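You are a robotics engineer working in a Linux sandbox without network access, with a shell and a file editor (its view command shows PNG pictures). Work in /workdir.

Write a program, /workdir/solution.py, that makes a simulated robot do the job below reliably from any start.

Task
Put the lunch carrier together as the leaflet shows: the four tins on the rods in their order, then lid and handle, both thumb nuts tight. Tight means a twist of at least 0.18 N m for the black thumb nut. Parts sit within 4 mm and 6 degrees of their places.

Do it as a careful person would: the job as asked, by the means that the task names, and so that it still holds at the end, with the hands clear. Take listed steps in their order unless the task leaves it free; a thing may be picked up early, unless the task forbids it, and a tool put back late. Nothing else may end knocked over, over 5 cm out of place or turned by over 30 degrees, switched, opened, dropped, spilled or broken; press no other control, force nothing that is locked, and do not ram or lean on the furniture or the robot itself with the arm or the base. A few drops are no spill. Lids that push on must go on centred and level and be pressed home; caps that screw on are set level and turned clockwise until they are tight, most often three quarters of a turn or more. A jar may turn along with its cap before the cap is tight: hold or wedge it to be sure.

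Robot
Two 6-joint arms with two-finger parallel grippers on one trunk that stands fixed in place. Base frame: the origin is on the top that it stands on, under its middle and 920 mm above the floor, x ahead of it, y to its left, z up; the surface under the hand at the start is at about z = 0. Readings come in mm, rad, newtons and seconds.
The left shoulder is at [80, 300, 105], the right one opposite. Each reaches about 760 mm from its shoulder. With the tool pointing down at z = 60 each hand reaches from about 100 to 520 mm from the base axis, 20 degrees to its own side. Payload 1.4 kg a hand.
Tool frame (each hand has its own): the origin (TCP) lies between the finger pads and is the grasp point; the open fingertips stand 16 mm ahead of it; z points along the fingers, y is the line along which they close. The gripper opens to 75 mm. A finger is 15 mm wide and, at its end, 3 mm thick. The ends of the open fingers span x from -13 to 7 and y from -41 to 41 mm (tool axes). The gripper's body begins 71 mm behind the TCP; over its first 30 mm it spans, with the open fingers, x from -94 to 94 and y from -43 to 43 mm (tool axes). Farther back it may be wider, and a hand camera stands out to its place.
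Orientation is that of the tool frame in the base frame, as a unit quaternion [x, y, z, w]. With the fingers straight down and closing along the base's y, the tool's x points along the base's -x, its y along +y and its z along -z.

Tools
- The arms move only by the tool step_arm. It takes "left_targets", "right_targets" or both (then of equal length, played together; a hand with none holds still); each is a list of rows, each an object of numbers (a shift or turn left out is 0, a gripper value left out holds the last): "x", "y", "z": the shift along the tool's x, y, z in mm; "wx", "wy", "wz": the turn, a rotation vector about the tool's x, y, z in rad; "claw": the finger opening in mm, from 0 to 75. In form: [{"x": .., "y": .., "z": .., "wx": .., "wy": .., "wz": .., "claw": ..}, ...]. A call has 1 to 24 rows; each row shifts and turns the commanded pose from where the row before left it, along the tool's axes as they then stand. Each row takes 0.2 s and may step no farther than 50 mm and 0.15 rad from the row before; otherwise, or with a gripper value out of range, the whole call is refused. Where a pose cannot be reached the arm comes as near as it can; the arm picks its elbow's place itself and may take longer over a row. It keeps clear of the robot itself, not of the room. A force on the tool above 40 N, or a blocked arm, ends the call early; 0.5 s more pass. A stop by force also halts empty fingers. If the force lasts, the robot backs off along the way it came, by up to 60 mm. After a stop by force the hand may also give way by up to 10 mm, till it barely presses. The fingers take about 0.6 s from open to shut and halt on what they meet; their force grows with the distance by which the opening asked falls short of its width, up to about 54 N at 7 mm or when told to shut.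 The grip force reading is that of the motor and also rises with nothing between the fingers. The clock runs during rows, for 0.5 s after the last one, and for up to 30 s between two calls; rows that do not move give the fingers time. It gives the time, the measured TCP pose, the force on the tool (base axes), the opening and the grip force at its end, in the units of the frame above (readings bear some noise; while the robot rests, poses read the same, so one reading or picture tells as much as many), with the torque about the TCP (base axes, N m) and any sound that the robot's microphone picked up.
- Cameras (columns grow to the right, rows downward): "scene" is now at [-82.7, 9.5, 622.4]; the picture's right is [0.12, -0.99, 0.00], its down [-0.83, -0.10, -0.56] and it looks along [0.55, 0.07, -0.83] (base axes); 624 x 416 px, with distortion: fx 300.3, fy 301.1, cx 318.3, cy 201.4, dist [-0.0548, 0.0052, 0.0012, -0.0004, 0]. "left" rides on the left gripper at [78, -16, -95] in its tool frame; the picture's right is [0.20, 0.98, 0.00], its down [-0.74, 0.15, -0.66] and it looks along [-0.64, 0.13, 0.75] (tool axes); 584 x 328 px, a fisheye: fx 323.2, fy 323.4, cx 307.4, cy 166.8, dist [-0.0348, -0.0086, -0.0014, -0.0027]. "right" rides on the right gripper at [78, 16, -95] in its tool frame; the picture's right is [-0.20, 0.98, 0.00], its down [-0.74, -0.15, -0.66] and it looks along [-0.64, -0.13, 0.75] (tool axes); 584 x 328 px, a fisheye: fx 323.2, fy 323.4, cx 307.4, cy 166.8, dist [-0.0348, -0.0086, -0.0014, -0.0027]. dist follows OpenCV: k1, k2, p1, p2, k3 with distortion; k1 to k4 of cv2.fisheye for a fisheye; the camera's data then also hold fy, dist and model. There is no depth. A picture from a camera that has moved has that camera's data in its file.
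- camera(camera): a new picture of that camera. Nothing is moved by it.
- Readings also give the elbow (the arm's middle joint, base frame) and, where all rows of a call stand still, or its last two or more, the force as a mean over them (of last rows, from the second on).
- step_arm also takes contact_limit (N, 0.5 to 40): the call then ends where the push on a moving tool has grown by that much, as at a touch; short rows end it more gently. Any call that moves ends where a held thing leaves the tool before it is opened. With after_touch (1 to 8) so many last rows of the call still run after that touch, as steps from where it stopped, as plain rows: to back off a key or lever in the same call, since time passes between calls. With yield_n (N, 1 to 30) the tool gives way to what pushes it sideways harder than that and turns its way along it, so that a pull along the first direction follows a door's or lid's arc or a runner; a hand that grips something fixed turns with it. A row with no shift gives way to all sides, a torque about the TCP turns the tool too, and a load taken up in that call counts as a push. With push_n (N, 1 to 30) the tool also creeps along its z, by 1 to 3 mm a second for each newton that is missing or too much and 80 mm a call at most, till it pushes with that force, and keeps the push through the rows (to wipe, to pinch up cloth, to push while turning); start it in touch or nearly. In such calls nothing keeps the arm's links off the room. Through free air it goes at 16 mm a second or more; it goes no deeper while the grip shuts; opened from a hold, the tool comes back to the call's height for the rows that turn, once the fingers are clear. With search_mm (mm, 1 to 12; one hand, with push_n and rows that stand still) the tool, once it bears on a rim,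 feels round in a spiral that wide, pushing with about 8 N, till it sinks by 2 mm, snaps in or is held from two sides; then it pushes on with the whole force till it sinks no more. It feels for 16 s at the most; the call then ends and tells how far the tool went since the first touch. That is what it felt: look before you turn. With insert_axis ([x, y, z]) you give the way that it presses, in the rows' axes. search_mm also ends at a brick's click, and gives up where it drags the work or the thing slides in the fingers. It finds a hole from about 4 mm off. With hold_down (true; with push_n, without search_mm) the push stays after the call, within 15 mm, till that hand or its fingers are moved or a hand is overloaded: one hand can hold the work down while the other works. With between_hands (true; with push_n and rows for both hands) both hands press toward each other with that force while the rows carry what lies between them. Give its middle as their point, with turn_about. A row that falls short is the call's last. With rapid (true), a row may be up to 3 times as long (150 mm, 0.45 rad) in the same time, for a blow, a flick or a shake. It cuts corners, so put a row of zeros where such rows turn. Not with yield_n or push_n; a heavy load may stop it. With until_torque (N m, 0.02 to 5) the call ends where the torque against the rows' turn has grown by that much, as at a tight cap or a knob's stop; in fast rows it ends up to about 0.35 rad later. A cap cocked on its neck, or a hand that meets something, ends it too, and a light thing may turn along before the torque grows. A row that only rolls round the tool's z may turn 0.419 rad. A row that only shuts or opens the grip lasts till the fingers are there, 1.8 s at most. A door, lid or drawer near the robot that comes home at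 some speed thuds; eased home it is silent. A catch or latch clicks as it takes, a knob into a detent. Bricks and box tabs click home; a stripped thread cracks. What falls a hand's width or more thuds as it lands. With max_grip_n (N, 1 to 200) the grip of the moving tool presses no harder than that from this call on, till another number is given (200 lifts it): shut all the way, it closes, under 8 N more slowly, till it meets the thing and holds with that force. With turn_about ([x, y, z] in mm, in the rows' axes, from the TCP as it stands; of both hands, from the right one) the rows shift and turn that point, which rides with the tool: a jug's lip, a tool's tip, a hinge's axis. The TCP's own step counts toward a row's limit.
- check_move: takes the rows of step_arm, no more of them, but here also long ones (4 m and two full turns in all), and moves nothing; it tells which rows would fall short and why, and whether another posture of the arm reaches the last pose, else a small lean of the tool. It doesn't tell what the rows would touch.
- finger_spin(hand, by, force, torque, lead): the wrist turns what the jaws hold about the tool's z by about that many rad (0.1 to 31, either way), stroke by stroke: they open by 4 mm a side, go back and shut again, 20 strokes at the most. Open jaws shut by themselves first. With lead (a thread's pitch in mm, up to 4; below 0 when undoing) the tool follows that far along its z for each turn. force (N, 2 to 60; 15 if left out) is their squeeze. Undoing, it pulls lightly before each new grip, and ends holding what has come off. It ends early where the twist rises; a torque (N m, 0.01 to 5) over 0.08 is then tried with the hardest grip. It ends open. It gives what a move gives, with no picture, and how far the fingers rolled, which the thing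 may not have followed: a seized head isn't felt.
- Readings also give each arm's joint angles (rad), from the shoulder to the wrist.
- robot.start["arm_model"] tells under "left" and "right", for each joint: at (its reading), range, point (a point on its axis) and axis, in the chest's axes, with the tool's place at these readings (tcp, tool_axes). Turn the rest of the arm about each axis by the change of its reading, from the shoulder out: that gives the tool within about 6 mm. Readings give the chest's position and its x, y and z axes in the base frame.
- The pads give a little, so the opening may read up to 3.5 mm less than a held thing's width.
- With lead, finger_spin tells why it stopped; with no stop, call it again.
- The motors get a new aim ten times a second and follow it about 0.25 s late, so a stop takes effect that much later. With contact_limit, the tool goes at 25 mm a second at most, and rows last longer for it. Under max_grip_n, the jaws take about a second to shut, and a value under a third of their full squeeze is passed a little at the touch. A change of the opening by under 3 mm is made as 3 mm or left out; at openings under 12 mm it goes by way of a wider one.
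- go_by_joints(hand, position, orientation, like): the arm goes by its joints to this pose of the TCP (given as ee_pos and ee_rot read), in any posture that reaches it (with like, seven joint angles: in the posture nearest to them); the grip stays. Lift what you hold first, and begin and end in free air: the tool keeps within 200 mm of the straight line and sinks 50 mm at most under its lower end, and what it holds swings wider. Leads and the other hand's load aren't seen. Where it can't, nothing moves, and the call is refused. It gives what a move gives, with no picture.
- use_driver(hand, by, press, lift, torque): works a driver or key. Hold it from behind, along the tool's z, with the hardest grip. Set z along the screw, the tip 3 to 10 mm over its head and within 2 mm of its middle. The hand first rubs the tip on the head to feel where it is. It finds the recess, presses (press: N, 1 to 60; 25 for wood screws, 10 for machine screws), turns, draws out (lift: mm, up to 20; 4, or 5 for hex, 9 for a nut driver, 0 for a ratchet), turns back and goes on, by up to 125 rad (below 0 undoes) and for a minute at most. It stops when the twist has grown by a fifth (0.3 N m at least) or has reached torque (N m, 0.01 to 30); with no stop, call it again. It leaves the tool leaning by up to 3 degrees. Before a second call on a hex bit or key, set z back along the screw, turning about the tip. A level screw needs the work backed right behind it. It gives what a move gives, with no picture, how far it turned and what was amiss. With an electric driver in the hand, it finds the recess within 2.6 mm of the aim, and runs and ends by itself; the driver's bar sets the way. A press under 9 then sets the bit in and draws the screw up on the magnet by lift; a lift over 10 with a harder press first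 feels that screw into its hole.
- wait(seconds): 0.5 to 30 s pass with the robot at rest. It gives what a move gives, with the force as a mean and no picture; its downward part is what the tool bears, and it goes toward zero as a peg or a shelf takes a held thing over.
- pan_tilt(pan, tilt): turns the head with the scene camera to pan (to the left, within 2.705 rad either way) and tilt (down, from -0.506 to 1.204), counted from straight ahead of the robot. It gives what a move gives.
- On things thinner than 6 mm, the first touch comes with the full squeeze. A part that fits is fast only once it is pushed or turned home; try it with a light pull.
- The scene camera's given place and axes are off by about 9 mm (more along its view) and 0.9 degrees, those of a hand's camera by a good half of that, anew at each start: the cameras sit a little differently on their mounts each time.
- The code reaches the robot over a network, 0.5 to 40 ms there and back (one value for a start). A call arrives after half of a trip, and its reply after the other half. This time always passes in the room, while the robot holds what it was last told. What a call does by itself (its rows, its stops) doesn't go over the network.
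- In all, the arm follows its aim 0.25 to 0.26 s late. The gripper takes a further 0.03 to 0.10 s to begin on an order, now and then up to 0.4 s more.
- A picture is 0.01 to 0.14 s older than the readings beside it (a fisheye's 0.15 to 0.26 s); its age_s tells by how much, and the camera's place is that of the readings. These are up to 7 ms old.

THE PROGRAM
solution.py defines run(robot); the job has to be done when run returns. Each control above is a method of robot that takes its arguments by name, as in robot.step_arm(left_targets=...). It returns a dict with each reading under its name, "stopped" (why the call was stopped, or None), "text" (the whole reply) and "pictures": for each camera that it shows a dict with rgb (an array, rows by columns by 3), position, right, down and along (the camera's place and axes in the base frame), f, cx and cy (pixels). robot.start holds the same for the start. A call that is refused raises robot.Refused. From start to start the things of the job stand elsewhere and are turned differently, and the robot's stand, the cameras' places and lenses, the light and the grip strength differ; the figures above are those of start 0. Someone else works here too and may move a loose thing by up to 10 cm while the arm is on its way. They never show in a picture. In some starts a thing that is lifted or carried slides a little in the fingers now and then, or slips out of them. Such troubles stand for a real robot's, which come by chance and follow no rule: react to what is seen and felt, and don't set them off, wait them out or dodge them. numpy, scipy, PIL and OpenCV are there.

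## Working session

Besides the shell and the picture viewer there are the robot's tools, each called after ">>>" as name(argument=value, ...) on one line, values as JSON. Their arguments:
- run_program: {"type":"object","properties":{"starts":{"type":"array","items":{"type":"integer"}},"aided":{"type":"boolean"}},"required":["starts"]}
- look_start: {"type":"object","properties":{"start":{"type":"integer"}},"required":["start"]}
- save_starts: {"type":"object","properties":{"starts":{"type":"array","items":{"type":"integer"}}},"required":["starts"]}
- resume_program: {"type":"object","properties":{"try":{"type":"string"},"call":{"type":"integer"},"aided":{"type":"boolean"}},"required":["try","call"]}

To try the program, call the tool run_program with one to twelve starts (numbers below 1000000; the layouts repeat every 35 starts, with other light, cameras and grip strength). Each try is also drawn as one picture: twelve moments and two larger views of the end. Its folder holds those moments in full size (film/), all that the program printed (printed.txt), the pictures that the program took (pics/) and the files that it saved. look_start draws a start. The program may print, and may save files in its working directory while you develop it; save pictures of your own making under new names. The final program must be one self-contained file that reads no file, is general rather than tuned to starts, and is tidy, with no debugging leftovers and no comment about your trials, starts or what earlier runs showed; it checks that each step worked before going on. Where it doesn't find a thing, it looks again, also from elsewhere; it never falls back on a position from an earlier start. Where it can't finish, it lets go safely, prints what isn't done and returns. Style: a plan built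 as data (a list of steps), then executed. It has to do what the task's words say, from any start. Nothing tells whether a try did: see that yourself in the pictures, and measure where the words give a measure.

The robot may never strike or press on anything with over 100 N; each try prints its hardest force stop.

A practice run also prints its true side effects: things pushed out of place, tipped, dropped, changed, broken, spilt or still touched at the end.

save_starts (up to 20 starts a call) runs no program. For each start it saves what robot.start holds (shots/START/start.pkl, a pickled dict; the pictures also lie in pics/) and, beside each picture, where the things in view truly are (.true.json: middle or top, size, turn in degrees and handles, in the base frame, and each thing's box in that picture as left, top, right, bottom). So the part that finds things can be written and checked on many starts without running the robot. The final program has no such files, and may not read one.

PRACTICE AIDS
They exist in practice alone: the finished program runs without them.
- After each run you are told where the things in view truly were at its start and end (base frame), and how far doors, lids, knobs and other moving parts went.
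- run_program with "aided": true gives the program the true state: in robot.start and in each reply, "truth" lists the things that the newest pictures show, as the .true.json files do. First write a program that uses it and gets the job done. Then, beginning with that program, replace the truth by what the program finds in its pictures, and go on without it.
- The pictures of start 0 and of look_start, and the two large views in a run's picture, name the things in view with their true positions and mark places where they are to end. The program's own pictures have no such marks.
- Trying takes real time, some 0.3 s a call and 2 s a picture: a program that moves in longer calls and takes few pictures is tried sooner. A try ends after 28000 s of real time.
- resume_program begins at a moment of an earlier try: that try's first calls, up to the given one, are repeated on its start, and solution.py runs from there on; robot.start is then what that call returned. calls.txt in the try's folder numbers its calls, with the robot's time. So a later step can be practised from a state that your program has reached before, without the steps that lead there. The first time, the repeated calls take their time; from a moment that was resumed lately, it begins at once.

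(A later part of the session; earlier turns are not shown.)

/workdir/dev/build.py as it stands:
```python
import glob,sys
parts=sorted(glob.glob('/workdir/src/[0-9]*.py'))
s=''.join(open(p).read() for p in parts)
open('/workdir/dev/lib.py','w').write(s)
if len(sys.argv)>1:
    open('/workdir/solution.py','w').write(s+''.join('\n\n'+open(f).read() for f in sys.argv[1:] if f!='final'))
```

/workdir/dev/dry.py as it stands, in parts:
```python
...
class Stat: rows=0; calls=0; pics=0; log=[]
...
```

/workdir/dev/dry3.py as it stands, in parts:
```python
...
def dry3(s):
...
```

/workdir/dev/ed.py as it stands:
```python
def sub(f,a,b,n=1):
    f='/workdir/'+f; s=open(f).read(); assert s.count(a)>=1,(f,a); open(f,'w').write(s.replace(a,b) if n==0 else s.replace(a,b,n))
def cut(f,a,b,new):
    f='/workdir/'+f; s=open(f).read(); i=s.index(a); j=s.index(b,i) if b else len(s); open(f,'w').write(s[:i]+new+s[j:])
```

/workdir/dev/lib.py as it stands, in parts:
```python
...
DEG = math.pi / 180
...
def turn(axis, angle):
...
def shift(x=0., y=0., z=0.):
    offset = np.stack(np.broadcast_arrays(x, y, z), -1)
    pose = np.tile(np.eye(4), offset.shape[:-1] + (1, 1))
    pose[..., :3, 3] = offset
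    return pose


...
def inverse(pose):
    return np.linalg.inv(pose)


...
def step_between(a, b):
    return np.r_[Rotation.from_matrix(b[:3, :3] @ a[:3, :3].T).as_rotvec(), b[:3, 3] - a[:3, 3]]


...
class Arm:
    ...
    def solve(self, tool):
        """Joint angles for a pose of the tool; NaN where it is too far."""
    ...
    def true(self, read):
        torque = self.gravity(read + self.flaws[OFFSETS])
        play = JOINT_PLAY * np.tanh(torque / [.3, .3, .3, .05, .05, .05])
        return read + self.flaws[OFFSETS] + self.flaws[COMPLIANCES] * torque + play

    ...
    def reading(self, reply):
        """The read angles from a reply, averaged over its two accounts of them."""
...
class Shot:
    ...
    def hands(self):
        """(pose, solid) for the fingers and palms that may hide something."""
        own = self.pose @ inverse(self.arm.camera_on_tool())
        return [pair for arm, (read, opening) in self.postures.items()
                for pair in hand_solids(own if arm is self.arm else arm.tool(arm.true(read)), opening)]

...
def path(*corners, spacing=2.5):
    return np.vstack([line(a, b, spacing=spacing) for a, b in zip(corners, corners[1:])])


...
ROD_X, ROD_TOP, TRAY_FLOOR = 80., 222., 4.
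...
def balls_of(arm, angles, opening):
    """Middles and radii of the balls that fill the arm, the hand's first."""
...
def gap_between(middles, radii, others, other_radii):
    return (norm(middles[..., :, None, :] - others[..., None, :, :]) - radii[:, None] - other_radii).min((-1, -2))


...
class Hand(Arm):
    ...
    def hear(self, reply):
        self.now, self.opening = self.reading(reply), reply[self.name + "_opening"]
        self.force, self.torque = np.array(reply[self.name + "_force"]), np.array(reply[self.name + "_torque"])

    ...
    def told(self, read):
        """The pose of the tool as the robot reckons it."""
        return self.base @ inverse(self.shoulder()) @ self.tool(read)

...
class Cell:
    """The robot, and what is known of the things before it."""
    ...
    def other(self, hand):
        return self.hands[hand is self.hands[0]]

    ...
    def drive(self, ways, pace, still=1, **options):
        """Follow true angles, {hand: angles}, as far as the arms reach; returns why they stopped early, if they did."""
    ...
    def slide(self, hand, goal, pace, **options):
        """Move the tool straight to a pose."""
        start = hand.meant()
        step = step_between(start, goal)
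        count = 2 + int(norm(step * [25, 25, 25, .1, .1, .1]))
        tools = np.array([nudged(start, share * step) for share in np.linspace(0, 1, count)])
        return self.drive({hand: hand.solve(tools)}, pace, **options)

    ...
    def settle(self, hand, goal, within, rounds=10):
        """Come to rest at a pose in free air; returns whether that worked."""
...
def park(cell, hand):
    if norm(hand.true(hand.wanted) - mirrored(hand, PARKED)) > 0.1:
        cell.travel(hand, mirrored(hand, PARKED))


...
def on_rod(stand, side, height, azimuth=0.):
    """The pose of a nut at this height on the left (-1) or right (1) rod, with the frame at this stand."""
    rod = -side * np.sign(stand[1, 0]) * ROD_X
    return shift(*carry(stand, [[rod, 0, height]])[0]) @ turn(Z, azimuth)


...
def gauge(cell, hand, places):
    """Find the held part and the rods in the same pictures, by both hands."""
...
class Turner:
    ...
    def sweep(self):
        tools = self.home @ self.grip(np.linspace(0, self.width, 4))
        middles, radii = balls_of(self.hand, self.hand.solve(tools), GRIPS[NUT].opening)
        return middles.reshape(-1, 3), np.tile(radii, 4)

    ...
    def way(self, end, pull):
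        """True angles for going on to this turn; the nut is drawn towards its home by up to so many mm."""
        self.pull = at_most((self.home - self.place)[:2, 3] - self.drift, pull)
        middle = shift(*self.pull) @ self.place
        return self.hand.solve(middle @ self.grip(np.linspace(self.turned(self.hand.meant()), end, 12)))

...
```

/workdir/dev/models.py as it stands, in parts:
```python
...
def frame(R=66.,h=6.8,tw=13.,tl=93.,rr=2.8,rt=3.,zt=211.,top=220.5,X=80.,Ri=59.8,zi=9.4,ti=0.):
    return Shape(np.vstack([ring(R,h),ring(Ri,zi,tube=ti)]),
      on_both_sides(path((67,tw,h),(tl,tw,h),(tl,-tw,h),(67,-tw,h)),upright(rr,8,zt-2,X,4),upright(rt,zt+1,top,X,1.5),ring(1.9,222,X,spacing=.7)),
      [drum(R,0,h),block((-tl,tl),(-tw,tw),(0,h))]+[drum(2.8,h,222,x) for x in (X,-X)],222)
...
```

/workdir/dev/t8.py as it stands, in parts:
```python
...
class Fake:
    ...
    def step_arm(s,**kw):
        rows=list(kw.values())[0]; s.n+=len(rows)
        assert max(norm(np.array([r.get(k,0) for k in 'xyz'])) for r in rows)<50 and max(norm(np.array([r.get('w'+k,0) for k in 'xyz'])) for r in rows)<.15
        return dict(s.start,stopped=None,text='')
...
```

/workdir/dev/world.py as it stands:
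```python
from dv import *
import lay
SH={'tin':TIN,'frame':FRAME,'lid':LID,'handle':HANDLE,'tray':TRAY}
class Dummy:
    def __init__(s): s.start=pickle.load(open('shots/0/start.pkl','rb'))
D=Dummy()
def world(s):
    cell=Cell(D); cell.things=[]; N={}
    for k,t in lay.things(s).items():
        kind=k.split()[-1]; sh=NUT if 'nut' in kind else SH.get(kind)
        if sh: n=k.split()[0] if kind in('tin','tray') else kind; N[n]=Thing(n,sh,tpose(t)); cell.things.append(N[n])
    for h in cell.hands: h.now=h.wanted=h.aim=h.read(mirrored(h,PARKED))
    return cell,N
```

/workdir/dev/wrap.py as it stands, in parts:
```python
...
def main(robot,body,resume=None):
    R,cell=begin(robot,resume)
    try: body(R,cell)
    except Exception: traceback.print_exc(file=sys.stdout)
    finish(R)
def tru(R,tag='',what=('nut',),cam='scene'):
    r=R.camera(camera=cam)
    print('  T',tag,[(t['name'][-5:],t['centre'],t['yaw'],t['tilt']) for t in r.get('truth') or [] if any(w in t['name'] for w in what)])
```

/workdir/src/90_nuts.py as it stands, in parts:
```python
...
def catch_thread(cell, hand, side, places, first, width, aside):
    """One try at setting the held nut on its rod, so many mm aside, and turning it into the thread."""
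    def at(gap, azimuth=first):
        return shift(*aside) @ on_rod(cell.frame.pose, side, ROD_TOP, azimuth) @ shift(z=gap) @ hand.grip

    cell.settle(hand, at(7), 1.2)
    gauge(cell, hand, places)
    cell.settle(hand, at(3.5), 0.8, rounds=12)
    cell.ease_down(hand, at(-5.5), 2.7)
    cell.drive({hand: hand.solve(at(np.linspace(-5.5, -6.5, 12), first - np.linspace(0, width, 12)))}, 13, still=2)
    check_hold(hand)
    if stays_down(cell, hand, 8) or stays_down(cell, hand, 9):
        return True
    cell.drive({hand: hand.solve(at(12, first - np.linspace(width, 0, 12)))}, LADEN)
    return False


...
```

```bash
cd /workdir && cat src/70_room.py src/85_grips.py
```

```text
# ---------------------------------------------------------------- room to move

def row_of_balls(start, end, radius):
    count = 1 + math.ceil(norm(np.subtract(end, start)) / (1.3 * radius))
    return np.c_[np.linspace(start, end, count), np.full(count, radius)]


# Balls (x, y, z, radius) that fill a finger and the rest of the hand (tool axes), and the links (their own axes).
FINGER_BALLS = np.vstack([row_of_balls((back, y, z), (front, y, z), radius) for z, back, front, y, radius in (
    (13.5, -5, 4, 1.5, 2.7), (7, -10, 4, 2, 3.2), (-1, -17, 3.5, 2.5, 3.8), (-10, -24, 3, 3.5, 4.8),
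    (-20, -31, 2, 5.5, 6.8), (-31, -42, 0, 8, 9), (-45, -61, -3, 11, 12))])
HAND_BALLS = np.vstack([row_of_balls((-78, y, -70), (-8, y, -70), 20) for y in (-28, 0, 28)]
                       + [row_of_balls((-44, 0, -110), (-44, 0, -180), 34), row_of_balls((20, 0, -100), (55, 0, -100), 20),
                          row_of_balls((84, -15, -102), (84, 15, -102), 22)])
LINK_BALLS = {1: row_of_balls((0, 0, 0), (0, 0, UPPER_ARM), 55), 2: row_of_balls((40, 0, 50), FOREARM, 48),
              4: row_of_balls((-40, 0, 0), (-70, 0, 0), 38)}
FIXTURES = [Thing(name, Shape(NO_EDGES, NO_EDGES, solids), place) for name, solids, place in (
    ("trunk", [drum(60, 0, 130, 8),
               Solid(np.vstack([drum(32, 120, 130, 8).points, drum(40, 600, 700, -70).points]))], shift()),
    ("left base", [drum(62, 0, 150), block((-45, 45), (-105, 105), (0, 8))], shift(60, 300)),
    ("right base", [drum(62, 0, 150), block((-45, 45), (-105, 105), (0, 8))], shift(60, -300)),
    ("back of the table", [Solid([(x, y, z) for x, z in ((550, 0), (615, 280), (900, 280), (900, 0))
                                  for y in (-900, 250)]),
                           block((635, 900), (250, 900), (0, 280))], shift()),
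    ("ends of the table", [block((0, 900), (-900, -630), (0, 150)), block((0, 900), (860, 1100), (0, 280))], shift()))]
UNSEEN = Thing("things not seen yet", Shape(NO_EDGES, NO_EDGES, [block((170, 700), (-900, 900), (0, 240))]), shift())
PLENTY = 40.
RESTLESS = 83 * DEG    # bent farther sideways, the wrist has two axes nearly in line and doesn't come to rest
JOINT_REACH = np.array([450., 400, 300, 250, 180, 100])    # about how far the hand goes, mm per rad


def balls_of(arm, angles, opening):
    """Middles and radii of the balls that fill the arm, the hand's first."""
    fingers = FINGER_BALLS + [0, opening / 2, 0, 0]
    hand, links = np.vstack([fingers, fingers * [1, -1, 1, 1], HAND_BALLS]), arm.links(angles)
    middles = [carry(links[..., 5, :, :] @ shift(*WRIST_TO_TCP), hand[:, :3])]
    middles += [carry(links[..., link, :, :], balls[:, :3]) for link, balls in LINK_BALLS.items()]
    return np.concatenate(middles, -2), np.concatenate([hand[:, 3]] + [balls[:, 3] for balls in LINK_BALLS.values()])


def gaps_to(things, middles, radii):
    """For each set of balls its gap to each thing, up to PLENTY."""
    gaps = np.full((len(middles), len(things)), PLENTY)
    for k, thing in enumerate(things):
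        local = carry(inverse(thing.pose), middles)
        near = (local[..., 2] - radii < thing.shape.height + PLENTY) & (
            norm(local[..., :2]) - radii < thing.shape.radius + PLENTY)
        (sets, balls), local = np.nonzero(near), local[near]
        for solid in thing.shape.solids:
            np.minimum.at(gaps[:, k], sets, solid.distance(local, radii[balls] + PLENTY) - radii[balls])
    return gaps


def gap_between(middles, radii, others, other_radii):
    return (norm(middles[..., :, None, :] - others[..., None, :, :]) - radii[:, None] - other_radii).min((-1, -2))


@dataclass
class Room:
    """What one arm has to keep clear of, with this opening and this load (points in the tool's axes)."""
    arm: Arm
    opening: float
    things: list
    load: np.ndarray = field(default_factory=lambda: np.zeros((0, 3)))
    other_arm: tuple = None
    spills: bool = False

    def gaps(self, angles):
        middles, radii = balls_of(self.arm, angles, self.opening)
        hand = 2 * len(FINGER_BALLS) + len(HAND_BALLS)
        upper_arm = slice(hand, hand + len(LINK_BALLS[1]))
        coarse = slice(2 * len(FINGER_BALLS), hand)
        gaps = [gap_between(middles[:, coarse], radii[coarse], middles[:, upper_arm], radii[upper_arm])]
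        middles = np.concatenate([middles, carry(self.arm.tool(angles), self.load)], 1)
        radii = np.r_[radii, np.full(len(self.load), 3.)]
        if self.other_arm:
            gaps.append(gap_between(middles[:, ::2], radii[::2] + 12, *self.other_arm))
        outer = np.delete(middles, upper_arm, 1), np.delete(radii, upper_arm)
        gaps.append((outer[0][..., 2] - outer[1]).min(1))
        moving = np.delete(middles, [hand, hand + 1], 1), np.delete(radii, [hand, hand + 1])
        return np.minimum(np.c_[np.transpose(gaps), gaps_to(self.things, *moving), gaps_to(FIXTURES, *outer)], PLENTY)

    def cost(self, tools, least=2.):
        """For poses of the tool (..., steps, 4, 4): how cramped the worst step is; infinite if one won't do."""
        angles = self.arm.solve(tools)
        room = self.arm.room(angles).min(-1) / DEG
        cost, fine = np.full(room.shape, np.inf), (room > 2.5) & (np.abs(angles[..., 4]).max(-1) < RESTLESS)
        if fine.any():
            gaps = self.gaps(angles[fine].reshape(-1, 6)).reshape(fine.sum(), angles.shape[-2], -1).min(1)
            cramped = np.sum(np.maximum(25 - gaps, 0) ** 2, 1) + 4 * np.maximum(10 - room[fine], 0) ** 2
            cost[fine] = np.where(gaps.min(1) > least, cramped, np.inf)
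        return cost

    def between(self, start, goal):
        """Joint angles along the way; a load that can spill keeps its tilt."""
        count = 2 + int(np.abs(goal - start) @ JOINT_REACH / 10)
        angles = np.linspace(start, goal, count)
        if self.spills:
            tools = self.arm.tool(angles)
            ups = Rotation.from_matrix(tools[:, :3, :3]).inv().apply([0, 0, 1])
            wanted = unit(np.linspace(ups[0], ups[-1], count))
            tools[:, :3, :3] = tools[:, :3, :3] @ Rotation.from_rotvec(np.cross(wanted, ups)).as_matrix()
            angles = self.arm.solve(tools)
        return angles

    def route(self, start, goal, chance):
        """A clear way between two sets of joint angles, found by growing trees from both; and its margin."""
        ends = np.array([start, goal])
        end_places, end_gaps = self.arm.tool(ends)[:, :3, 3], self.gaps(ends)
        least_room = min(DEG, self.arm.room(ends).min() - 0.2 * DEG)

        def clear_part(first, second):
            way = self.between(first, second)
            reached = np.argmin(np.r_[self.arm.room(way) >= least_room, False])
            for at in range(0, reached, 24):
                piece = way[at:min(at + 24, reached)]
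                travelled = norm(self.arm.tool(piece)[:, None, :3, 3] - end_places)
                fine = (self.gaps(piece) >= np.minimum(margin, (end_gaps - 2 + 0.15 * travelled[..., None]).min(1))).all(1)
                if not fine.all():
                    return way[:int(0.8 * (at + fine.argmin()))], False
            return (way, True) if reached == len(way) else (way[:int(0.8 * reached)], False)

        def shortened(way):
            for share in chance.uniform(-0.2, 1.2, (25, 2)):
                first, last = np.sort(np.clip(share, 0, 1) * (len(way) - 1)).astype(int)
                short, whole = clear_part(way[first], way[last])
                if whole and len(short) < last - first:
                    way = np.vstack([way[:first], short, way[last + 1:]])
            return way

        for margin, count in ((24, 150), (17, 300), (11, 500), (6, 500)):
            way, whole = clear_part(start, goal)
            if whole:
                return way, margin
            trees = [start[None]], [goal[None]]
            for k, target in enumerate(self.stops(start, goal, count, chance)):
                halves = {}
                for end in (k % 2, 1 - k % 2):
                    branch = min(trees[end], key=lambda grown: norm((grown[-1] - target) * JOINT_REACH))
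                    way, whole = clear_part(branch[-1], target)
                    if whole or len(way) > 4:
                        branch = np.vstack([branch, way])
                        trees[end].append(branch)
                    halves[end], target = branch, branch[-1]
                if whole:
                    return shortened(np.vstack([halves[0], halves[1][::-1]])), margin
        raise NoWay("no clear way for the %s arm" % self.arm.name)

    def stops(self, start, goal, count, chance):
        """Joint angles drawn at random, mostly higher and nearer to the shoulder than the straight way."""
        share, boldness = np.clip(chance.uniform(-0.4, 1.4, (12 * count, 1)), 0, 1), chance.random((12 * count, 1))
        angles = start + share * (goal - start) + boldness * chance.normal([0, -.5, 0, 0, 0, 0], 0.5, (len(share), 6))
        if self.spills:
            tools = turn(Z, chance.normal(0, boldness[:, 0])) @ self.arm.tool(np.where(share < 0.5, start, goal))
            tools[:, :3, 3] = self.arm.tool(angles)[:, :3, 3]
            angles = self.arm.solve(tools)
        angles = angles[self.arm.room(angles) > 2 * DEG]
        return angles[self.arm.tool(angles)[:, 2, 3] > 60][:count]


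# ---------------------------------------------------------------- choosing grips and places

KNOB_TILTS = np.array([28, 34, 40, 46]) * DEG


@dataclass
class Grips:
    """Poses of the tool in a thing's own axes, the opening to come with, and what it reads when the thing is held."""
    poses: np.ndarray
    opening: float
    width: tuple


def rim_grips():
    lug, side, ahead, tilt = combinations([0, math.pi], [1, -1], np.arange(35, 146, 10) * DEG,
                                          np.array([33, 40, 47]) * DEG)
    height = 39.5 + 16 * np.cos(tilt) + 6 * np.sin(tilt)
    return turn(Z, lug - side * ahead) @ shift(59.2, 0, height) @ leaning(side * math.pi / 2, tilt)


def knob_grips(height):
    azimuth, tilt = combinations(np.arange(0, 360, 15) * DEG, KNOB_TILTS)
    return shift(z=height) @ leaning(azimuth, tilt) @ shift(z=-9)


def bar_grips():
    end, around, along = combinations([0, math.pi], np.arange(-50, 51, 10) * DEG, np.arange(0, 51, 10) * DEG)
    return turn(Z, end) @ shift(z=53.3) @ turn(X, around) @ leaning(0, along) @ shift(z=-4)


def plate_grips():
    x, side, tilt = combinations([38.5, -38.5], [1, -1], np.arange(-1, 48, 12) * DEG)
    fingertips = shift(x, 5.5 + side * (14 * np.sin(tilt) - 5), 8 + 6 * np.sin(tilt))
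    return fingertips @ leaning(side * math.pi / 2, tilt) @ shift(z=-16)


def rod_grips():
    rod, height, azimuth, tilt = combinations([0, math.pi], [70, 100], np.arange(30, 331, 15) * DEG,
                                              np.array([58, 66]) * DEG)
    return turn(Z, rod) @ shift(ROD_X, 0, height) @ leaning(azimuth, tilt) @ shift(z=-3)


GRIPS = {FRAME: Grips(rod_grips(), 44, (1.2, 9)), TIN: Grips(rim_grips(), 22, (1.2, 8)),
         LID: Grips(knob_grips(26.5), 40, (15, 24)), HANDLE: Grips(bar_grips(), 40, (14, 23)),
         FALLEN_HANDLE: Grips(plate_grips(), 22, (1.2, 8)), NUT: Grips(knob_grips(13.5), 44, (21, 30))}
STAND_OFF, LIFT, CLEAR_ABOVE, FULL_GRIP = 55., 45., ROD_TOP + 13, 200


def grip_steps(tools, lift):
    """The tool at a grip, on its way there along the fingers, and above it."""
    return np.stack([tools @ shift(z=-back) for back in (0, STAND_OFF / 2, STAND_OFF)]
                    + [shift(z=up) @ tools for up in np.linspace(0, lift, 2 + int(lift // 35))[1:]], -3)


def grip_cost(cell, hand, thing, poses, grips, lift=LIFT, also=()):
    """[pose, grip]: how awkward it is for the hand to take or leave the thing there, with the other arm parked."""
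    middles, radii = balls_of(cell.other(hand), mirrored(cell.other(hand), PARKED), NARROW)
    room = Room(hand, GRIPS[thing.shape].opening, [other for other in (*cell.things, *also) if other is not thing],
                other_arm=(middles[radii > 40], radii[radii > 40] + 8))
    tools = poses[:, None] @ grips
    tilt, reach = np.arccos(np.clip(-tools[..., 2, 2], -1, 1)) / DEG, norm((tools - hand.base)[..., :2, 3])
    return room.cost(grip_steps(tools, lift)) + (tilt - 30) ** 2 / 4 + np.maximum(reach - 460, 0) ** 2 / 4


def clearances(cell, thing, poses):
    """For each pose the gap from the thing's outline to all else, the trays' floors left aside."""
    others = [Thing("rim", Shape(NO_EDGES, NO_EDGES, TRAY.solids[1:]), other.pose) if other.shape is TRAY else other
              for other in cell.things if other is not thing]
    outline = thing.shape.edges[::6, :3] * [1, 1, 0] + [0, 0, 3]
    return gaps_to(others + FIXTURES, carry(poses, outline), np.zeros(len(outline))).min(1)


def over_tray(cell, poses):
    return np.any([tray.shape.solids[0].distance(carry(inverse(tray.pose), poses[:, :3, 3] * [1, 1, 0]), 1) < 1
                   for tray in cell.things if tray.shape is TRAY], 0)


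def free_places(cell, thing):
    """Poses in which the thing can stand for a while: on the table or on a tray's floor, clear of all else."""
    x, y, yaw = combinations(np.arange(130, 480, 25), np.arange(-200, 620, 25), np.arange(0, 180, 22.5) * DEG)
    poses = standing(x, y, 0, yaw)
    poses[over_tray(cell, poses), 2, 3] = TRAY_FLOOR
    apart = np.min([norm(poses[:, :2, 3] - other.pose[:2, 3]) for other in cell.things
                    if other is not thing and other.shape is not TRAY], 0)
    poses = poses[(clearances(cell, thing, poses) > 14) & (apart > 70)]
    poses = poses[cell.chance.permutation(len(poses))[:120]]
    return np.concatenate([poses, poses @ turn(Z, math.pi)])


def next_move(cell, thing, goal_costs, detour):
    """How to bring the thing nearer to its goal: (hand, grip, where to put it down or None for the goal itself).

    goal_costs holds for each hand and grip how awkward the goal is to reach so; detour is what putting it down costs."""
    grips, moves = GRIPS[thing.shape].poses, []
    here = {hand: grip_cost(cell, hand, thing, thing.pose[None], grips)[0] for hand in cell.hands}
    for hand, tool in cell.failed_grips:
        apart = (thing.pose @ grips - tool)[:, :3]
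        here[hand] += 500 * np.exp(-norm(apart[..., 3]) / 300 - norm(apart[..., 2]))
    for hand in cell.hands:
        costs = here[hand] + goal_costs[hand]
        moves.append((costs.min(), hand, grips[costs.argmin()], None))
    least = min(costs.min() for costs in here.values()) + min(costs.min() for costs in goal_costs.values())
    if min(move[0] for move in moves) > least + detour:
        places = free_places(cell, thing)

        def by_way_of_places(hand, costs):
            best = np.argsort(costs)[:np.clip(np.sum(costs < costs.min() + 400), 1, 14)]
            total = grip_cost(cell, hand, thing, places, grips[best]) + costs[best]
            return total.min(1), best[total.argmin(1)]

        onward = np.min([by_way_of_places(hand, goal_costs[hand])[0] for hand in cell.hands], 0)
        for hand in cell.hands:
            costs, chosen = by_way_of_places(hand, here[hand])
            best = np.argmin(costs + onward)
            moves.append((costs[best] + onward[best] + detour, hand, grips[chosen[best]], places[best]))
    cost, *move = min(moves, key=lambda move: move[0])
    if not np.isfinite(cost):
        raise Trouble("no way to bring the %s to its place" % thing.name)
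    return move
```

```bash
cd /workdir && cat > dev/res691.py <<'EOF'
from nutexp import *
def body(R,cell):
    h=cell.hands[1]; L=cell.hands[0]
    def show(tag,r):
        T=h.told(h.reading(r)); print(tag,'az %.1f'%(math.atan2(T[1,2],T[0,2])/DEG),{k[6:]:r[k] for k in r if k in('right_ee_pos','right_force','right_joint angles')},r['left_ee_pos'],r.get('stopped'),r['time_s'])
        h.hear(r); L.hear(r)
        print('    gap',gap_between(*balls_of(h,h.true(h.now),h.opening),*balls_of(L,L.true(L.now),L.opening)).round(1))
    show('start',R.start)
    T=h.told(h.now); d=T[:3,:3].T@[0,0,-6.]
    show('down',R.step_arm(right_targets=[dict(x=d[0],y=d[1],z=d[2])]+[dict(x=0.)]*2))
    c=(T@[0,0,9,1])[:3]
    def rows(a):
        s=step_between(np.eye(4),inverse(T)@shift(*c)@turn(Z,a*DEG)@shift(*-c)@T); return dict(zip(("wx","wy","wz","x","y","z"),s.tolist()))
    for k in range(3):
        r=R.step_arm(right_targets=[rows(-2.)]*5+[dict(x=0.)]*2); show('turn',r)
    print(r['text'])
    d=L.told(L.now)[:3,:3].T@[-8,20,0.]
    show('left away',R.step_arm(left_targets=[dict(x=d[0],y=d[1],z=d[2])]*4+[dict(x=0.)]*2))
    for k in range(3):
        r=R.step_arm(right_targets=[rows(-2.)]*5+[dict(x=0.)]*2); show('turn',r)
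    tru(R,'end',('nut',),'right')
EOF
python3 dev/build.py && cat > solution.py <<'EOF'
import sys; sys.path.insert(0,'/workdir/dev')
from res691 import *
def run(robot): main(robot,body)
EOF
```

```text
(no output)
```

>>> resume_program(try="034_start691", call=552, aided=true)

```text
start 691: the program ran to its end; ended at 1266 s after 9 calls; force stops 0; side effects: lc nut0 is still touched; picture: runs/037_start691/film.png
truly, at the start (base frame, mm): lunch carrier frame middle [343.0, 71.0, 111.0], turned -76.0 degrees; blue bean tin middle [470.0, 493.0, 30.0], turned -83.0 degrees; white rice tin middle [291.0, -288.0, 30.0], turned -97.0 degrees; red stew tin middle [255.0, 471.0, 30.0], turned -86.0 degrees; green salad tin middle [376.0, 353.0, 30.0], turned -84.0 degrees; lunch carrier lid middle [470.0, -300.0, 20.0], turned -91.0 degrees; carrying handle middle [467.0, -135.0, 36.0], turned -4.0 degrees; black thumb nut middle [328.0, -112.0, 13.0], turned 86.0 degrees; black thumb nut middle [274.0, -166.0, 13.0], turned 86.0 degrees; carrier parts tray middle [395.0, -235.0, 7.0], turned -94.0 degrees; food tin tray middle [369.0, 417.0, 7.0], turned -84.0 degrees; leaflet middle [711.0, -253.0, 133.0], turned -89.0 degrees
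truly, at the end (base frame, mm): lunch carrier frame middle [342.0, 70.0, 111.0], turned -78.0 degrees; blue bean tin middle [343.0, 69.0, 32.0], turned -78.0 degrees; white rice tin middle [342.0, 70.0, 79.0], turned -79.0 degrees; red stew tin middle [343.0, 69.0, 126.0], turned 102.0 degrees; green salad tin middle [343.0, 70.0, 173.0], turned -78.0 degrees; lunch carrier lid middle [342.0, 71.0, 210.0], turned -78.0 degrees; carrying handle middle [343.0, 70.0, 240.0], turned 102.0 degrees; black thumb nut middle [358.0, -9.0, 228.0], turned 37.0 degrees; black thumb nut middle [326.0, 148.0, 228.0], turned 104.0 degrees; carrier parts tray middle [395.0, -235.0, 7.0], turned -94.0 degrees
-5.9], 'joint angles': [0.915, 0.077, 0.0, 1.44, 0.862, 1.984, 0.325]} [206.3, -11.5, 286.5] None 1264.5
    gap 14.9
turn az 10.0 {'ee_pos': [354.6, -5.3, 244.9], 'force': [-3.7, -8.7, -7.2], 'joint angles': [0.953, 0.148, 0.0, 1.342, 0.972, 2.126, 0.506]} [206.3, -11.4, 286.5] None 1266.4
    gap 2.5
  T end [('b nut', [358.0, -9.0, 228.0], 37.0, 0), ('b nut', [326.0, 148.0, 228.0], 104.0, 0)]
```

```bash
cd /workdir && cp bak/sol_034.py solution.py; cat runs/037_start691/printed.txt | cut -c1-300
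```

```text
start az 56.4 {'ee_pos': [358.5, -9.0, 245.5], 'force': [-3.3, -2.5, -12.9], 'joint angles': [0.723, 0.031, 0.0, 1.496, 0.796, 1.379, -0.264]} [239.2, -89.6, 288.5] None 1251.9
    gap 19.7
down az 56.7 {'ee_pos': [358.1, -9.2, 244.3], 'force': [3.0, 3.4, 6.3], 'joint angles': [0.721, 0.026, 0.0, 1.506, 0.787, 1.372, -0.265]} [239.2, -89.6, 288.5] None 1253.0
    gap 20.9
turn az 47.8 {'ee_pos': [356.4, -7.9, 244.5], 'force': [0.2, -3.5, -0.8], 'joint angles': [0.773, 0.009, 0.0, 1.531, 0.757, 1.524, -0.127]} [239.2, -89.7, 288.5] None 1255.0
    gap 6.6
turn az 39.6 {'ee_pos': [355.4, -7.7, 244.8], 'force': [2.5, -1.4, 2.5], 'joint angles': [0.819, 0.01, 0.0, 1.525, 0.761, 1.665, 0.0]} [239.0, -88.4, 287.7] None 1256.9
    gap -2.6
turn az 39.5 {'ee_pos': [355.6, -7.7, 244.8], 'force': [-2.8, -6.5, -5.3], 'joint angles': [0.819, 0.012, 0.0, 1.524, 0.763, 1.667, 0.002]} [239.1, -88.2, 287.7] None 1258.8
    gap -2.7
time_s: 1258.8
left_ee_pos: [239.1, -88.2, 287.7]
left_ee_rot: [-0.203, 0.809, -0.196, 0.515]
left_force: [-0.1, 2.1, -0.8]
left_mean force: [0.44, 2.25, -1.01]
left_torque: [-0.04, 0.07, -0.09]
left_opening: 20.4
left_gripper_force: 0.6
left_joint angles: [1.445, 0.215, 0.0, 1.243, 1.166, 2.674, 1.614]
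left_elbow: [69.8, 224.1, 363.1]
right_ee_pos: [355.6, -7.7, 244.8]
right_ee_rot: [-0.343, 0.845, 0.122, 0.392]
right_force: [-2.8, -6.5, -5.3]
right_mean force: [-3.03, -7.1, -6.36]
right_torque: [0.28, 0.11, 0.2]
right_opening: 25.9
right_gripper_force: 54.4
right_joint angles: [0.819, 0.012, 0.0, 1.524, 0.763, 1.667, 0.002]
right_elbow: [76.1, -283.1, 368.9]
right joints allow a turn about the tool's z of: [2.094, 0.0]
chest position: [-0.1, -0.0, 105.1]
chest axes: [[1.0, 0.0, 0.0], [0.0, 1.0, 0.0], [0.0, 0.0, 1.0]]
head pan, tilt: [0.051, 0.895]
left away az 39.2 {'ee_pos': [355.6, -7.7, 244.8], 'force': [-3.3, -5.7, -5.5], 'joint angles': [0.819, 0.014, 0.0, 1.524, 0.764, 1.672, 0.005]} [206.3, -11.6, 286.6] None 1260.6
    gap 50.0
turn az 29.4 {'ee_pos': [354.6, -7.0, 245.0], 'force': [-3.4, -8.5, -4.9], 'joint angles': [0.873, 0.035, 0.0, 1.496, 0.796, 1.838, 0.164]} [206.3, -11.6, 286.5] None 1262.5
    gap 29.6
turn az 20.0 {'ee_pos': [353.8, -6.5, 244.9], 'force': [-3.5, -8.8, -5.9], 'joint angles': [0.915, 0.077, 0.0, 1.44, 0.862, 1.984, 0.325]} [206.3, -11.5, 286.5] None 1264.5
    gap 14.9
turn az 10.0 {'ee_pos': [354.6, -5.3, 244.9], 'force': [-3.7, -8.7, -7.2], 'joint angles': [0.953, 0.148, 0.0, 1.342, 0.972, 2.126, 0.506]} [206.3, -11.4, 286.5] None 1266.4
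    gap 2.5
  T end [('b nut', [358.0, -9.0, 228.0], 37.0, 0), ('b nut', [326.0, 148.0, 228.0], 104.0, 0)]
                                                                                                                                                                                                                                                                                                            
```

```bash
cd /workdir && export OMP_NUM_THREADS=1 && PYTHONPATH=dev python3 - <<'EOF'
from ed import *
sub('src/90_nuts.py','''    gauge(cell, hand, places)
    cell.settle(hand, at(3.5), 0.8, rounds=12)
''','''    gauge(cell, hand, places)
    park(cell, cell.other(hand))    # the turning arm sweeps through where the other hand looks from
    cell.settle(hand, at(3.5), 0.8, rounds=12)
''',1)
EOF
diff -r src bak/src_034; python3 dev/build.py final; cat dev/dry3.py | head -60
```

```text
diff -r src/90_nuts.py bak/src_034/90_nuts.py
40d39
<     park(cell, cell.other(hand))    # the turning arm sweeps through where the other hand looks from
# dry run with the plan's retries
from dry import *
def dry3(s):
    cell,N=world(s); Stat.rows=Stat.calls=Stat.pics=0; Stat.log=[]; t0=time.time(); D.Refused=KeyError
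    for t in cell.things: t.name=NAMES.get(t.name,t.name)
    cell.frame=N['frame']
    for h in cell.hands: h.claw=h.opening=20; snap(cell,h)
    lib.print=lambda *a: Stat.log.append('<'+' '.join(map(str,a))+'>') if a[0]!='Done:' else None
    def nuts(cell): T=go_to_nuts(cell); Stat.log+=['W%d'%(T[0].width/DEG+.5)]
    for step in PLAN[1:-2]+[('nuts',nuts),PLAN[-1]]:
        if not carry_out(cell,*step): Stat.log.append('FAIL'); break
    print(s,cell.frame.pose[:2,3].round().astype(int),' '.join(Stat.log),'| %ds robot %ds cpu'%(Stat.rows*.2+Stat.calls*.5,time.time()-t0),flush=True)
for s in sys.argv[1:]: dry3(int(s))
```

View /workdir/dev/leaf.png

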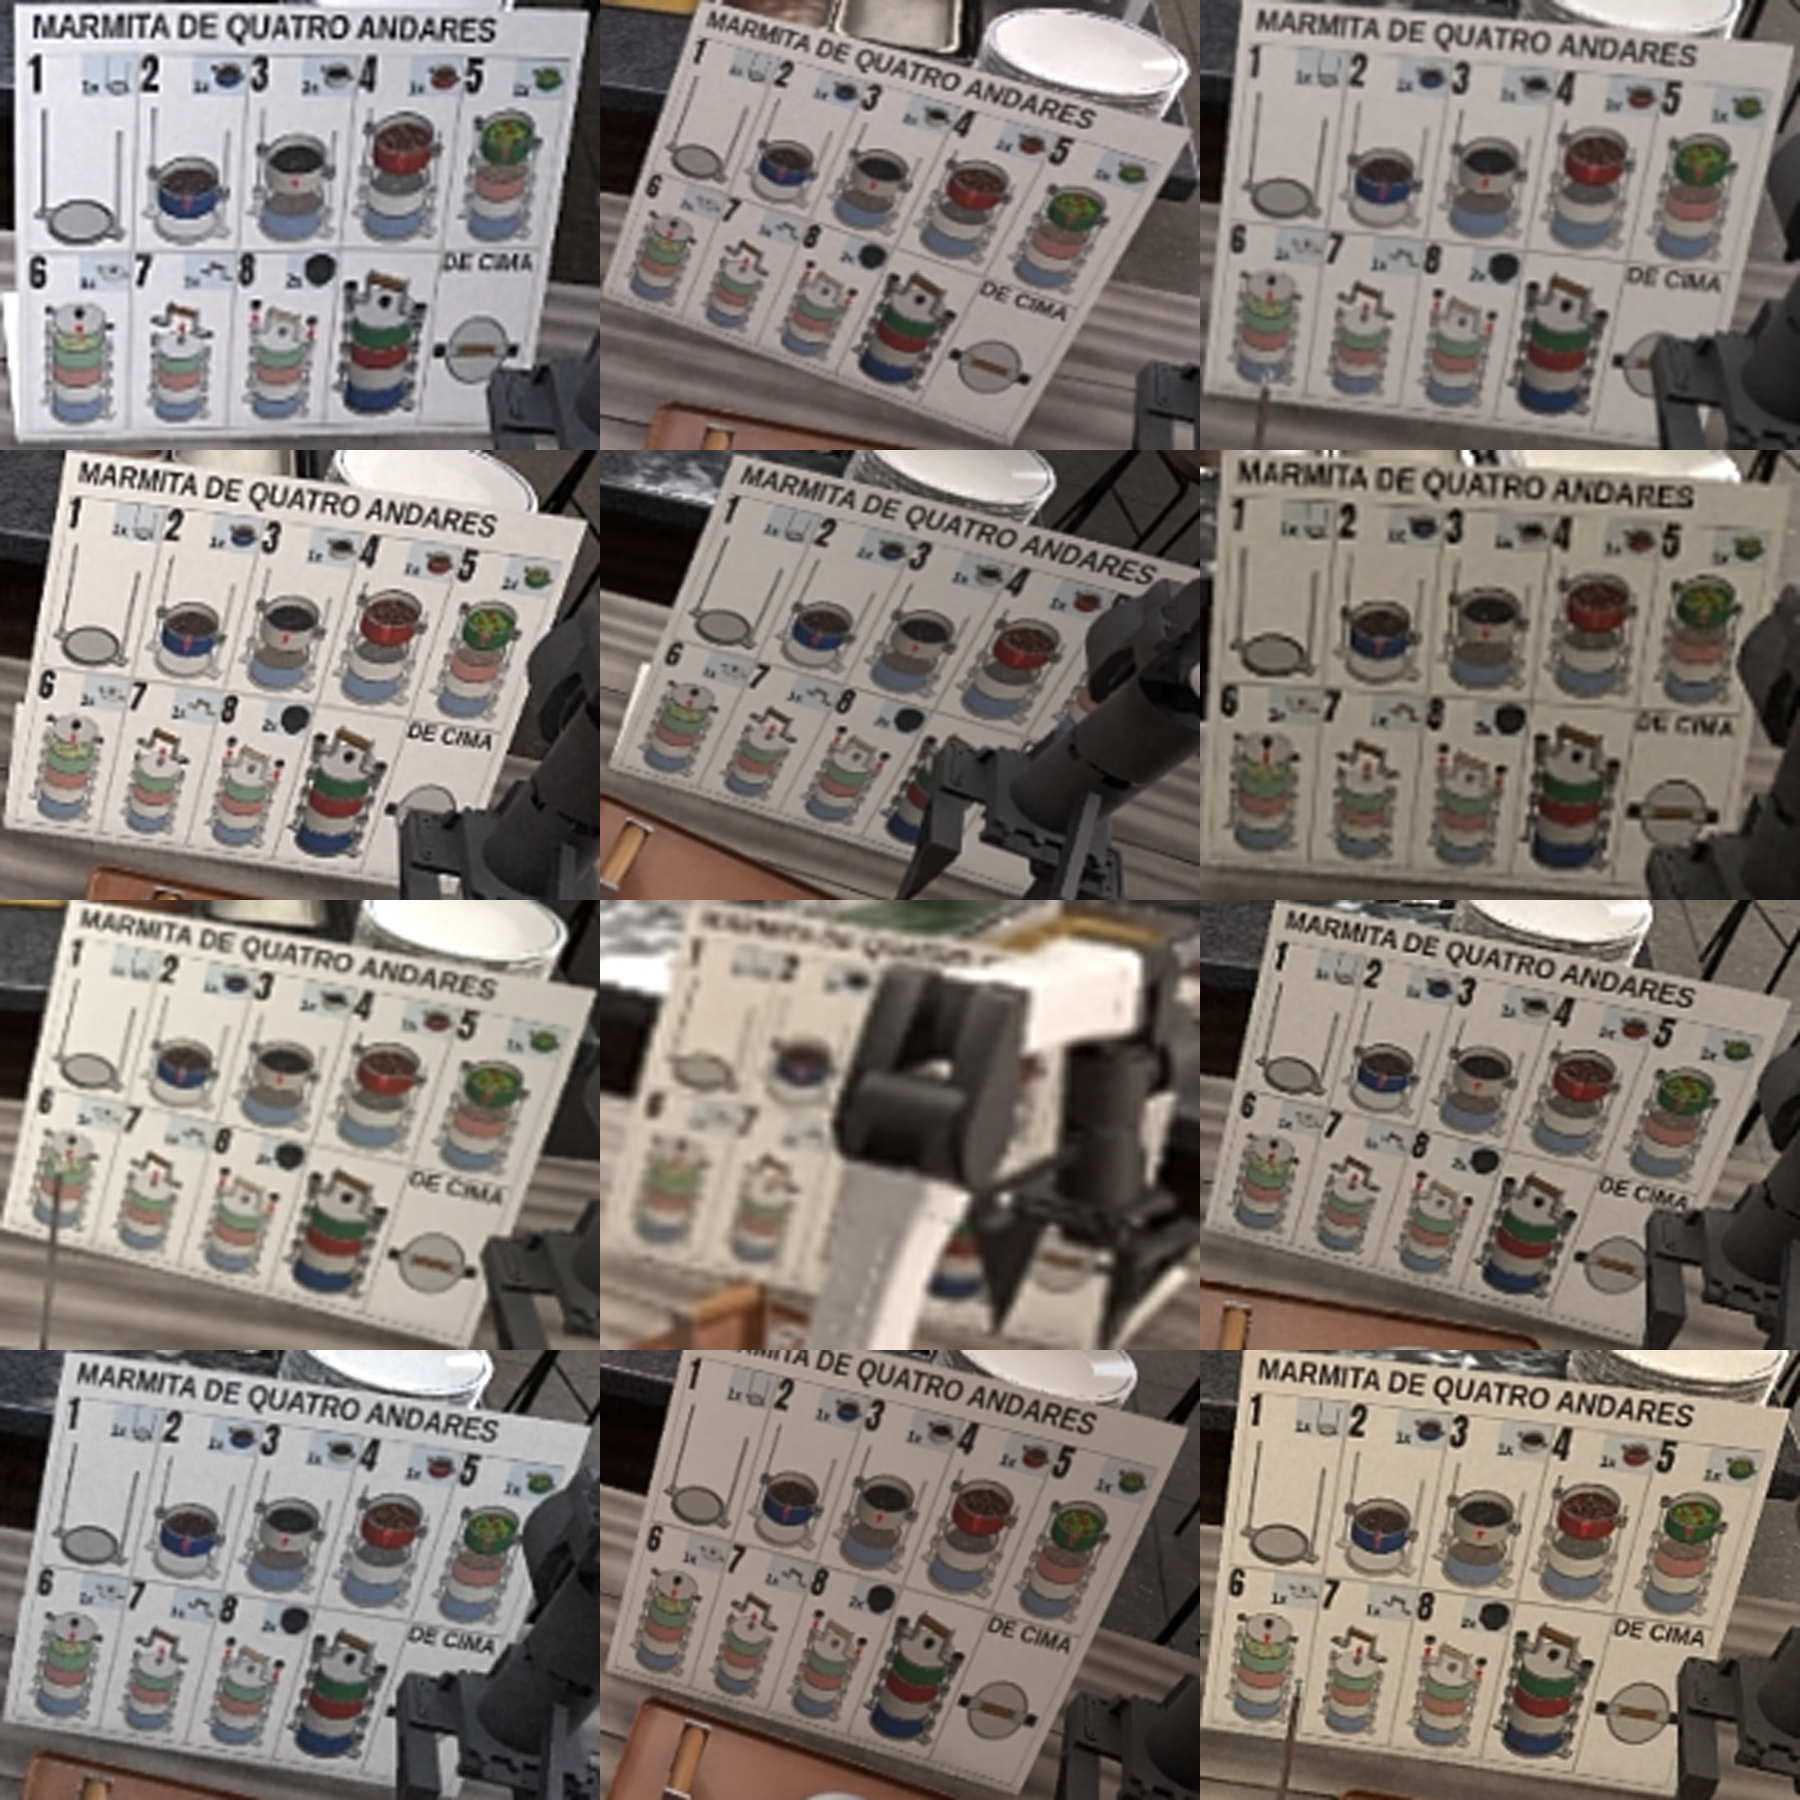

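```bash
cd /workdir && cat dev/dry.py; nproc; free -g | head -2
```

```text
# kinematic dry run over the layouts
import os,time,traceback
from world import *
import lib
NAMES=dict(blue='blue tin',white='white tin',red='red tin',green='green tin')
W={FALLEN_HANDLE:3,TIN:4,LID:20,HANDLE:19,NUT:26,FRAME:5.5}
class Stat: rows=0; calls=0; pics=0; log=[]
def call(self,rows,**o):
    Stat.calls+=1; Stat.rows+=len(list(rows.values())[0])
    for h in self.hands:
        h.now=h.wanted
        h.opening=h.claw if h.claw>0 else h.opening
        if h.held: h.held.pose=h.where()@inverse(h.grip)
    return dict(stopped=None,text='')
def snap(self,hand):
    Stat.pics+=1
    hand.last_shot=Shot(hand,{e:(e.now,e.opening) for e in self.hands},D.start['pictures'][hand.name]); return hand.last_shot
def bf(shots,loose,things,*a):
    for t in loose: t.support=(1,1); t.seen=1
    return True
def sd(cell,hand,pose):
    cell.slide(hand,shift(z=-2)@pose@hand.grip,GENTLE); hand.held.pose=pose; lib.let_go(cell,hand)
def ct(cell,hand,side,places,first,width,aside):
    Stat.log.append('w%d'%(width/DEG+.5))
    at=lambda gap,az=first: on_rod(cell.frame.pose,side,ROD_TOP+gap,az)@hand.grip
    cell.slide(hand,at(-3),3); cell.drive({hand:hand.solve(at(-3,first-np.linspace(0,width,12)))},10); return True
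pa=lib.put_aside; pk=lib.take
def put(cell,hand,place): Stat.log.append('aside'+('L' if hand.held.shape is FALLEN_HANDLE else '')); pa(cell,hand,place)
def tk(cell,hand,thing,grip):
    Stat.log.append(thing.name[:2]+':'+hand.name[0]); ch=lib.check_hold; lib.check_hold=lambda h:None; pk(cell,hand,thing,grip); lib.check_hold=ch; hand.opening=W[thing.shape]
Cell.call=call; Cell.snap=snap; lib.best_fit=bf; lib.set_down=sd; lib.catch_thread=ct; lib.put_aside=put; lib.take=tk; Hand.learn=lambda s,x:None
lib.look_again=lambda cell:[park(cell,h) for h in cell.hands]
r0=Room.route
def route(self,a,b,ch):
    t=time.time(); w,m=r0(self,a,b,ch)
    if m<17 or time.time()-t>8: Stat.log.append('[m%d %ds %s]'%(m,time.time()-t,traceback.extract_stack()[-3].name))
    return w,m
Room.route=route
def dry(s):
    cell,N=world(s); Stat.rows=Stat.calls=Stat.pics=0; Stat.log=[]; t0=time.time()
    for t in cell.things: t.name=NAMES.get(t.name,t.name)
    cell.frame=N['frame']
    for h in cell.hands: h.claw=h.opening=20; snap(cell,h)
    try:
        Stat.log.append('R%d'%round(nut_room(cell,cell.frame.pose)/DEG)); set_up_frame(cell); Stat.log.append('R%d y%d'%(round(nut_room(cell,cell.frame.pose)/DEG),yaw_of(cell.frame.pose)/DEG%180))
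        if os.environ.get('ONLY'): raise Trouble('')
        for n,z in (('blue tin',6),('white tin',53),('red tin',100),('green tin',147),('lid',194.5),('handle',208.5)): put_on_rods(cell,n); cell.follow_frame()
        for side in(-1,1): start_nut(cell,side)
        T=go_to_nuts(cell); Stat.log+=['%s t%d %d'%(t.hand.name[0],t.tilt/DEG+.5,round(t.first/DEG)) for t in T]+['W%d'%(T[0].width/DEG+.5)]
    except Trouble as e: Stat.log.append('FAIL '+str(e)+' '+'>'.join(f.name for f in traceback.extract_tb(e.__traceback__)[1:]))
    print(s,cell.frame.pose[:2,3].round().astype(int),' '.join(Stat.log),'| %ds robot %d pics %ds cpu'%(Stat.rows*.2+Stat.calls*.5,Stat.pics,time.time()-t0),flush=True)
if __name__=='__main__':
    for s in sys.argv[1:]: dry(int(s))
2
               total        used        free      shared  buff/cache   available
Mem:               3           0           3           0           0           3
```

```bash
cd /workdir && export OMP_NUM_THREADS=1 && cat > dev/dry4.py <<'EOF'
import sys
args=sys.argv[1:]; sys.argv=sys.argv[:1]
from dry3 import *
def ct(cell,hand,side,places,first,width,aside):
    at=lambda gap,az=first: on_rod(cell.frame.pose,side,ROD_TOP+gap,az)@hand.grip
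    o=cell.other(hand); way=hand.solve(at(-3,first-np.linspace(0,width,12)))
    gap=lambda: gap_between(*balls_of(hand,way,26),*balls_of(o,o.true(o.now),o.opening)).min()
    cell.slide(hand,at(7),5); lib.gauge(cell,hand,places); g0=gap(); park(cell,o)
    Stat.log.append('w%d(gap %d->%d)'%(width/DEG+.5,g0,gap()))
    cell.slide(hand,at(-3),3); cell.drive({hand:way},10); return True
lib.catch_thread=ct
for s in args: dry3(int(s))
EOF
cd dev && (python3 dry4.py 26 6 11 14 17 18 > /tmp/a.log 2>&1 & python3 dry4.py 22 29 30 32 0 12 > /tmp/b.log 2>&1; wait); cat /tmp/a.log /tmp/b.log
```

```text
Traceback (most recent call last):
  File "/workdir/dev/dry4.py", line 3, in <module>
    from dry3 import *
  File "/workdir/dev/dry3.py", line 2, in <module>
    from dry import *
  File "/workdir/dev/dry.py", line 3, in <module>
    from world import *
  File "/workdir/dev/world.py", line 6, in <module>
    D=Dummy()
  File "/workdir/dev/world.py", line 5, in __init__
    def __init__(s): s.start=pickle.load(open('shots/0/start.pkl','rb'))
                                         ~~~~^^^^^^^^^^^^^^^^^^^^^^^^^^
FileNotFoundError: [Errno 2] No such file or directory: 'shots/0/start.pkl'
Traceback (most recent call last):
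  File "/workdir/dev/dry4.py", line 3, in <module>
    from dry3 import *
  File "/workdir/dev/dry3.py", line 2, in <module>
    from dry import *
  File "/workdir/dev/dry.py", line 3, in <module>
    from world import *
  File "/workdir/dev/world.py", line 6, in <module>
    D=Dummy()
  File "/workdir/dev/world.py", line 5, in __init__
    def __init__(s): s.start=pickle.load(open('shots/0/start.pkl','rb'))
                                         ~~~~^^^^^^^^^^^^^^^^^^^^^^^^^^
FileNotFoundError: [Errno 2] No such file or directory: 'shots/0/start.pkl'
```

```bash
cd /workdir && export OMP_NUM_THREADS=1 && (timeout 560 python3 dev/dry4.py 26 6 11 14 17 18 > /tmp/a.log 2>&1 & timeout 560 python3 dev/dry4.py 22 29 30 32 0 12 > /tmp/b.log 2>&1; wait); cat /tmp/a.log /tmp/b.log
```

```text
26 [343  71] bl:l wh:r re:l gr:l [m17 10s put_on_rods] li:r ha:r nu:l w45(gap 63->357) nu:r w45(gap -14->306) W95 | 815s robot 65s cpu
6 [313  73] fr:l bl:l wh:r aside wh:l re:l gr:l li:r ha:r nu:l w45(gap 46->342) nu:r w45(gap 59->305) W80 | 876s robot 74s cpu
11 [396  92] bl:l wh:r aside wh:l re:l gr:l li:r aside li:l ha:r aside ha:l nu:l w45(gap 54->414) nu:r w45(gap 11->288) W80 | 926s robot 66s cpu
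14 [354  83] bl:l [m17 9s put_on_rods] wh:r aside wh:l re:l gr:l [m17 12s put_on_rods] li:r ha:r nu:l w45(gap 42->403) nu:r w45(gap 55->279) W80 | 826s robot 72s cpu
17 [364 143] fr:l fr:l bl:l wh:r aside wh:l re:l gr:l li:r aside li:l ha:r aside ha:l nu:l w45(gap 35->421) nu:r w45(gap 104->263) W85 | 1014s robot 101s cpu
18 [295  42] bl:l wh:r re:l [m17 9s put_on_rods] gr:l li:r ha:r nu:l w45(gap 45->343) nu:r w45(gap 14->284) W95 | 801s robot 61s cpu
22 [369 144] fr:l fr:l bl:l wh:r aside wh:l re:l [m17 8s put_on_rods] gr:l li:r aside li:l ha:l aside ha:l nu:l w45(gap 40->422) nu:r w45(gap 36->248) W70 | 951s robot 90s cpu
29 [352 190] bl:l wh:r aside wh:l re:l gr:l [m17 11s put_on_rods] li:r aside li:l ha:r aside ha:l nu:l w45(gap 41->411) nu:r w45(gap 25->227) W70 | 901s robot 67s cpu
30 [385  96] bl:l wh:r aside wh:l re:l [m11 19s put_on_rods] gr:l [m11 16s put_on_rods] li:r aside li:l ha:r aside ha:l nu:l w45(gap 53->413) nu:r w45(gap 54->285) W85 | 916s robot 96s cpu
32 [304  46] fr:l bl:l wh:r re:l gr:l li:r ha:r nu:l w45(gap 39->305) nu:r w45(gap 74->322) W70 | 798s robot 76s cpu
0 [367 175] fr:l fr:l bl:l wh:r aside wh:l re:l [m17 12s put_on_rods] gr:l li:r aside li:l ha:l nu:l w45(gap 39->416) nu:r w45(gap -23->241) W75 | 935s robot 111s cpu
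12 [349 107] fr:l fr:l bl:l wh:r re:l gr:l li:r ha:r aside ha:l nu:l w45(gap 55->397) nu:r w45(gap 51->271) W85 | 895s robot 109s cpu
```

```bash
cd /workdir && export OMP_NUM_THREADS=1 && cat > dev/dry5.py <<'EOF'
import sys
args=sys.argv[1:]; sys.argv=sys.argv[:1]
from dry4 import *
d0=Cell.drive
def drive(cell,ways,*a,**k):
    if len(ways)==1:
        (h,way),=ways.items(); o=cell.other(h); way=way[np.isfinite(way).all(1)]; way=way[np.unique(np.r_[np.arange(0,len(way),3),len(way)-1])] if len(way) else way
        if len(way):
            g=gap_between(*balls_of(h,way,max(h.claw,h.opening)),*balls_of(o,o.true(o.now),o.opening)).min()
            if g<14: Stat.log.append('!!%d %s'%(g,'>'.join(f.name for f in traceback.extract_stack()[-5:-1])))
    return d0(cell,ways,*a,**k)
Cell.drive=drive
g0=lib.go_to_nuts
def go(cell):
    T=g0(cell); (a,ra),(b,rb)=[t.sweep() for t in T]; Stat.log.append('sweeps %d'%gap_between(a,ra,b,rb)); return T
import dry3 as m; m.go_to_nuts=go
for s in args: dry3(int(s))
EOF
(python3 dev/dry5.py 1 3 5 7 9 13 15 19 21 23 25 27 > /tmp/a.log 2>&1 & python3 dev/dry5.py 2 4 8 10 16 20 24 28 31 33 34 > /tmp/b.log 2>&1; wait); cat /tmp/a.log /tmp/b.log
```

```text
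(no output)
```

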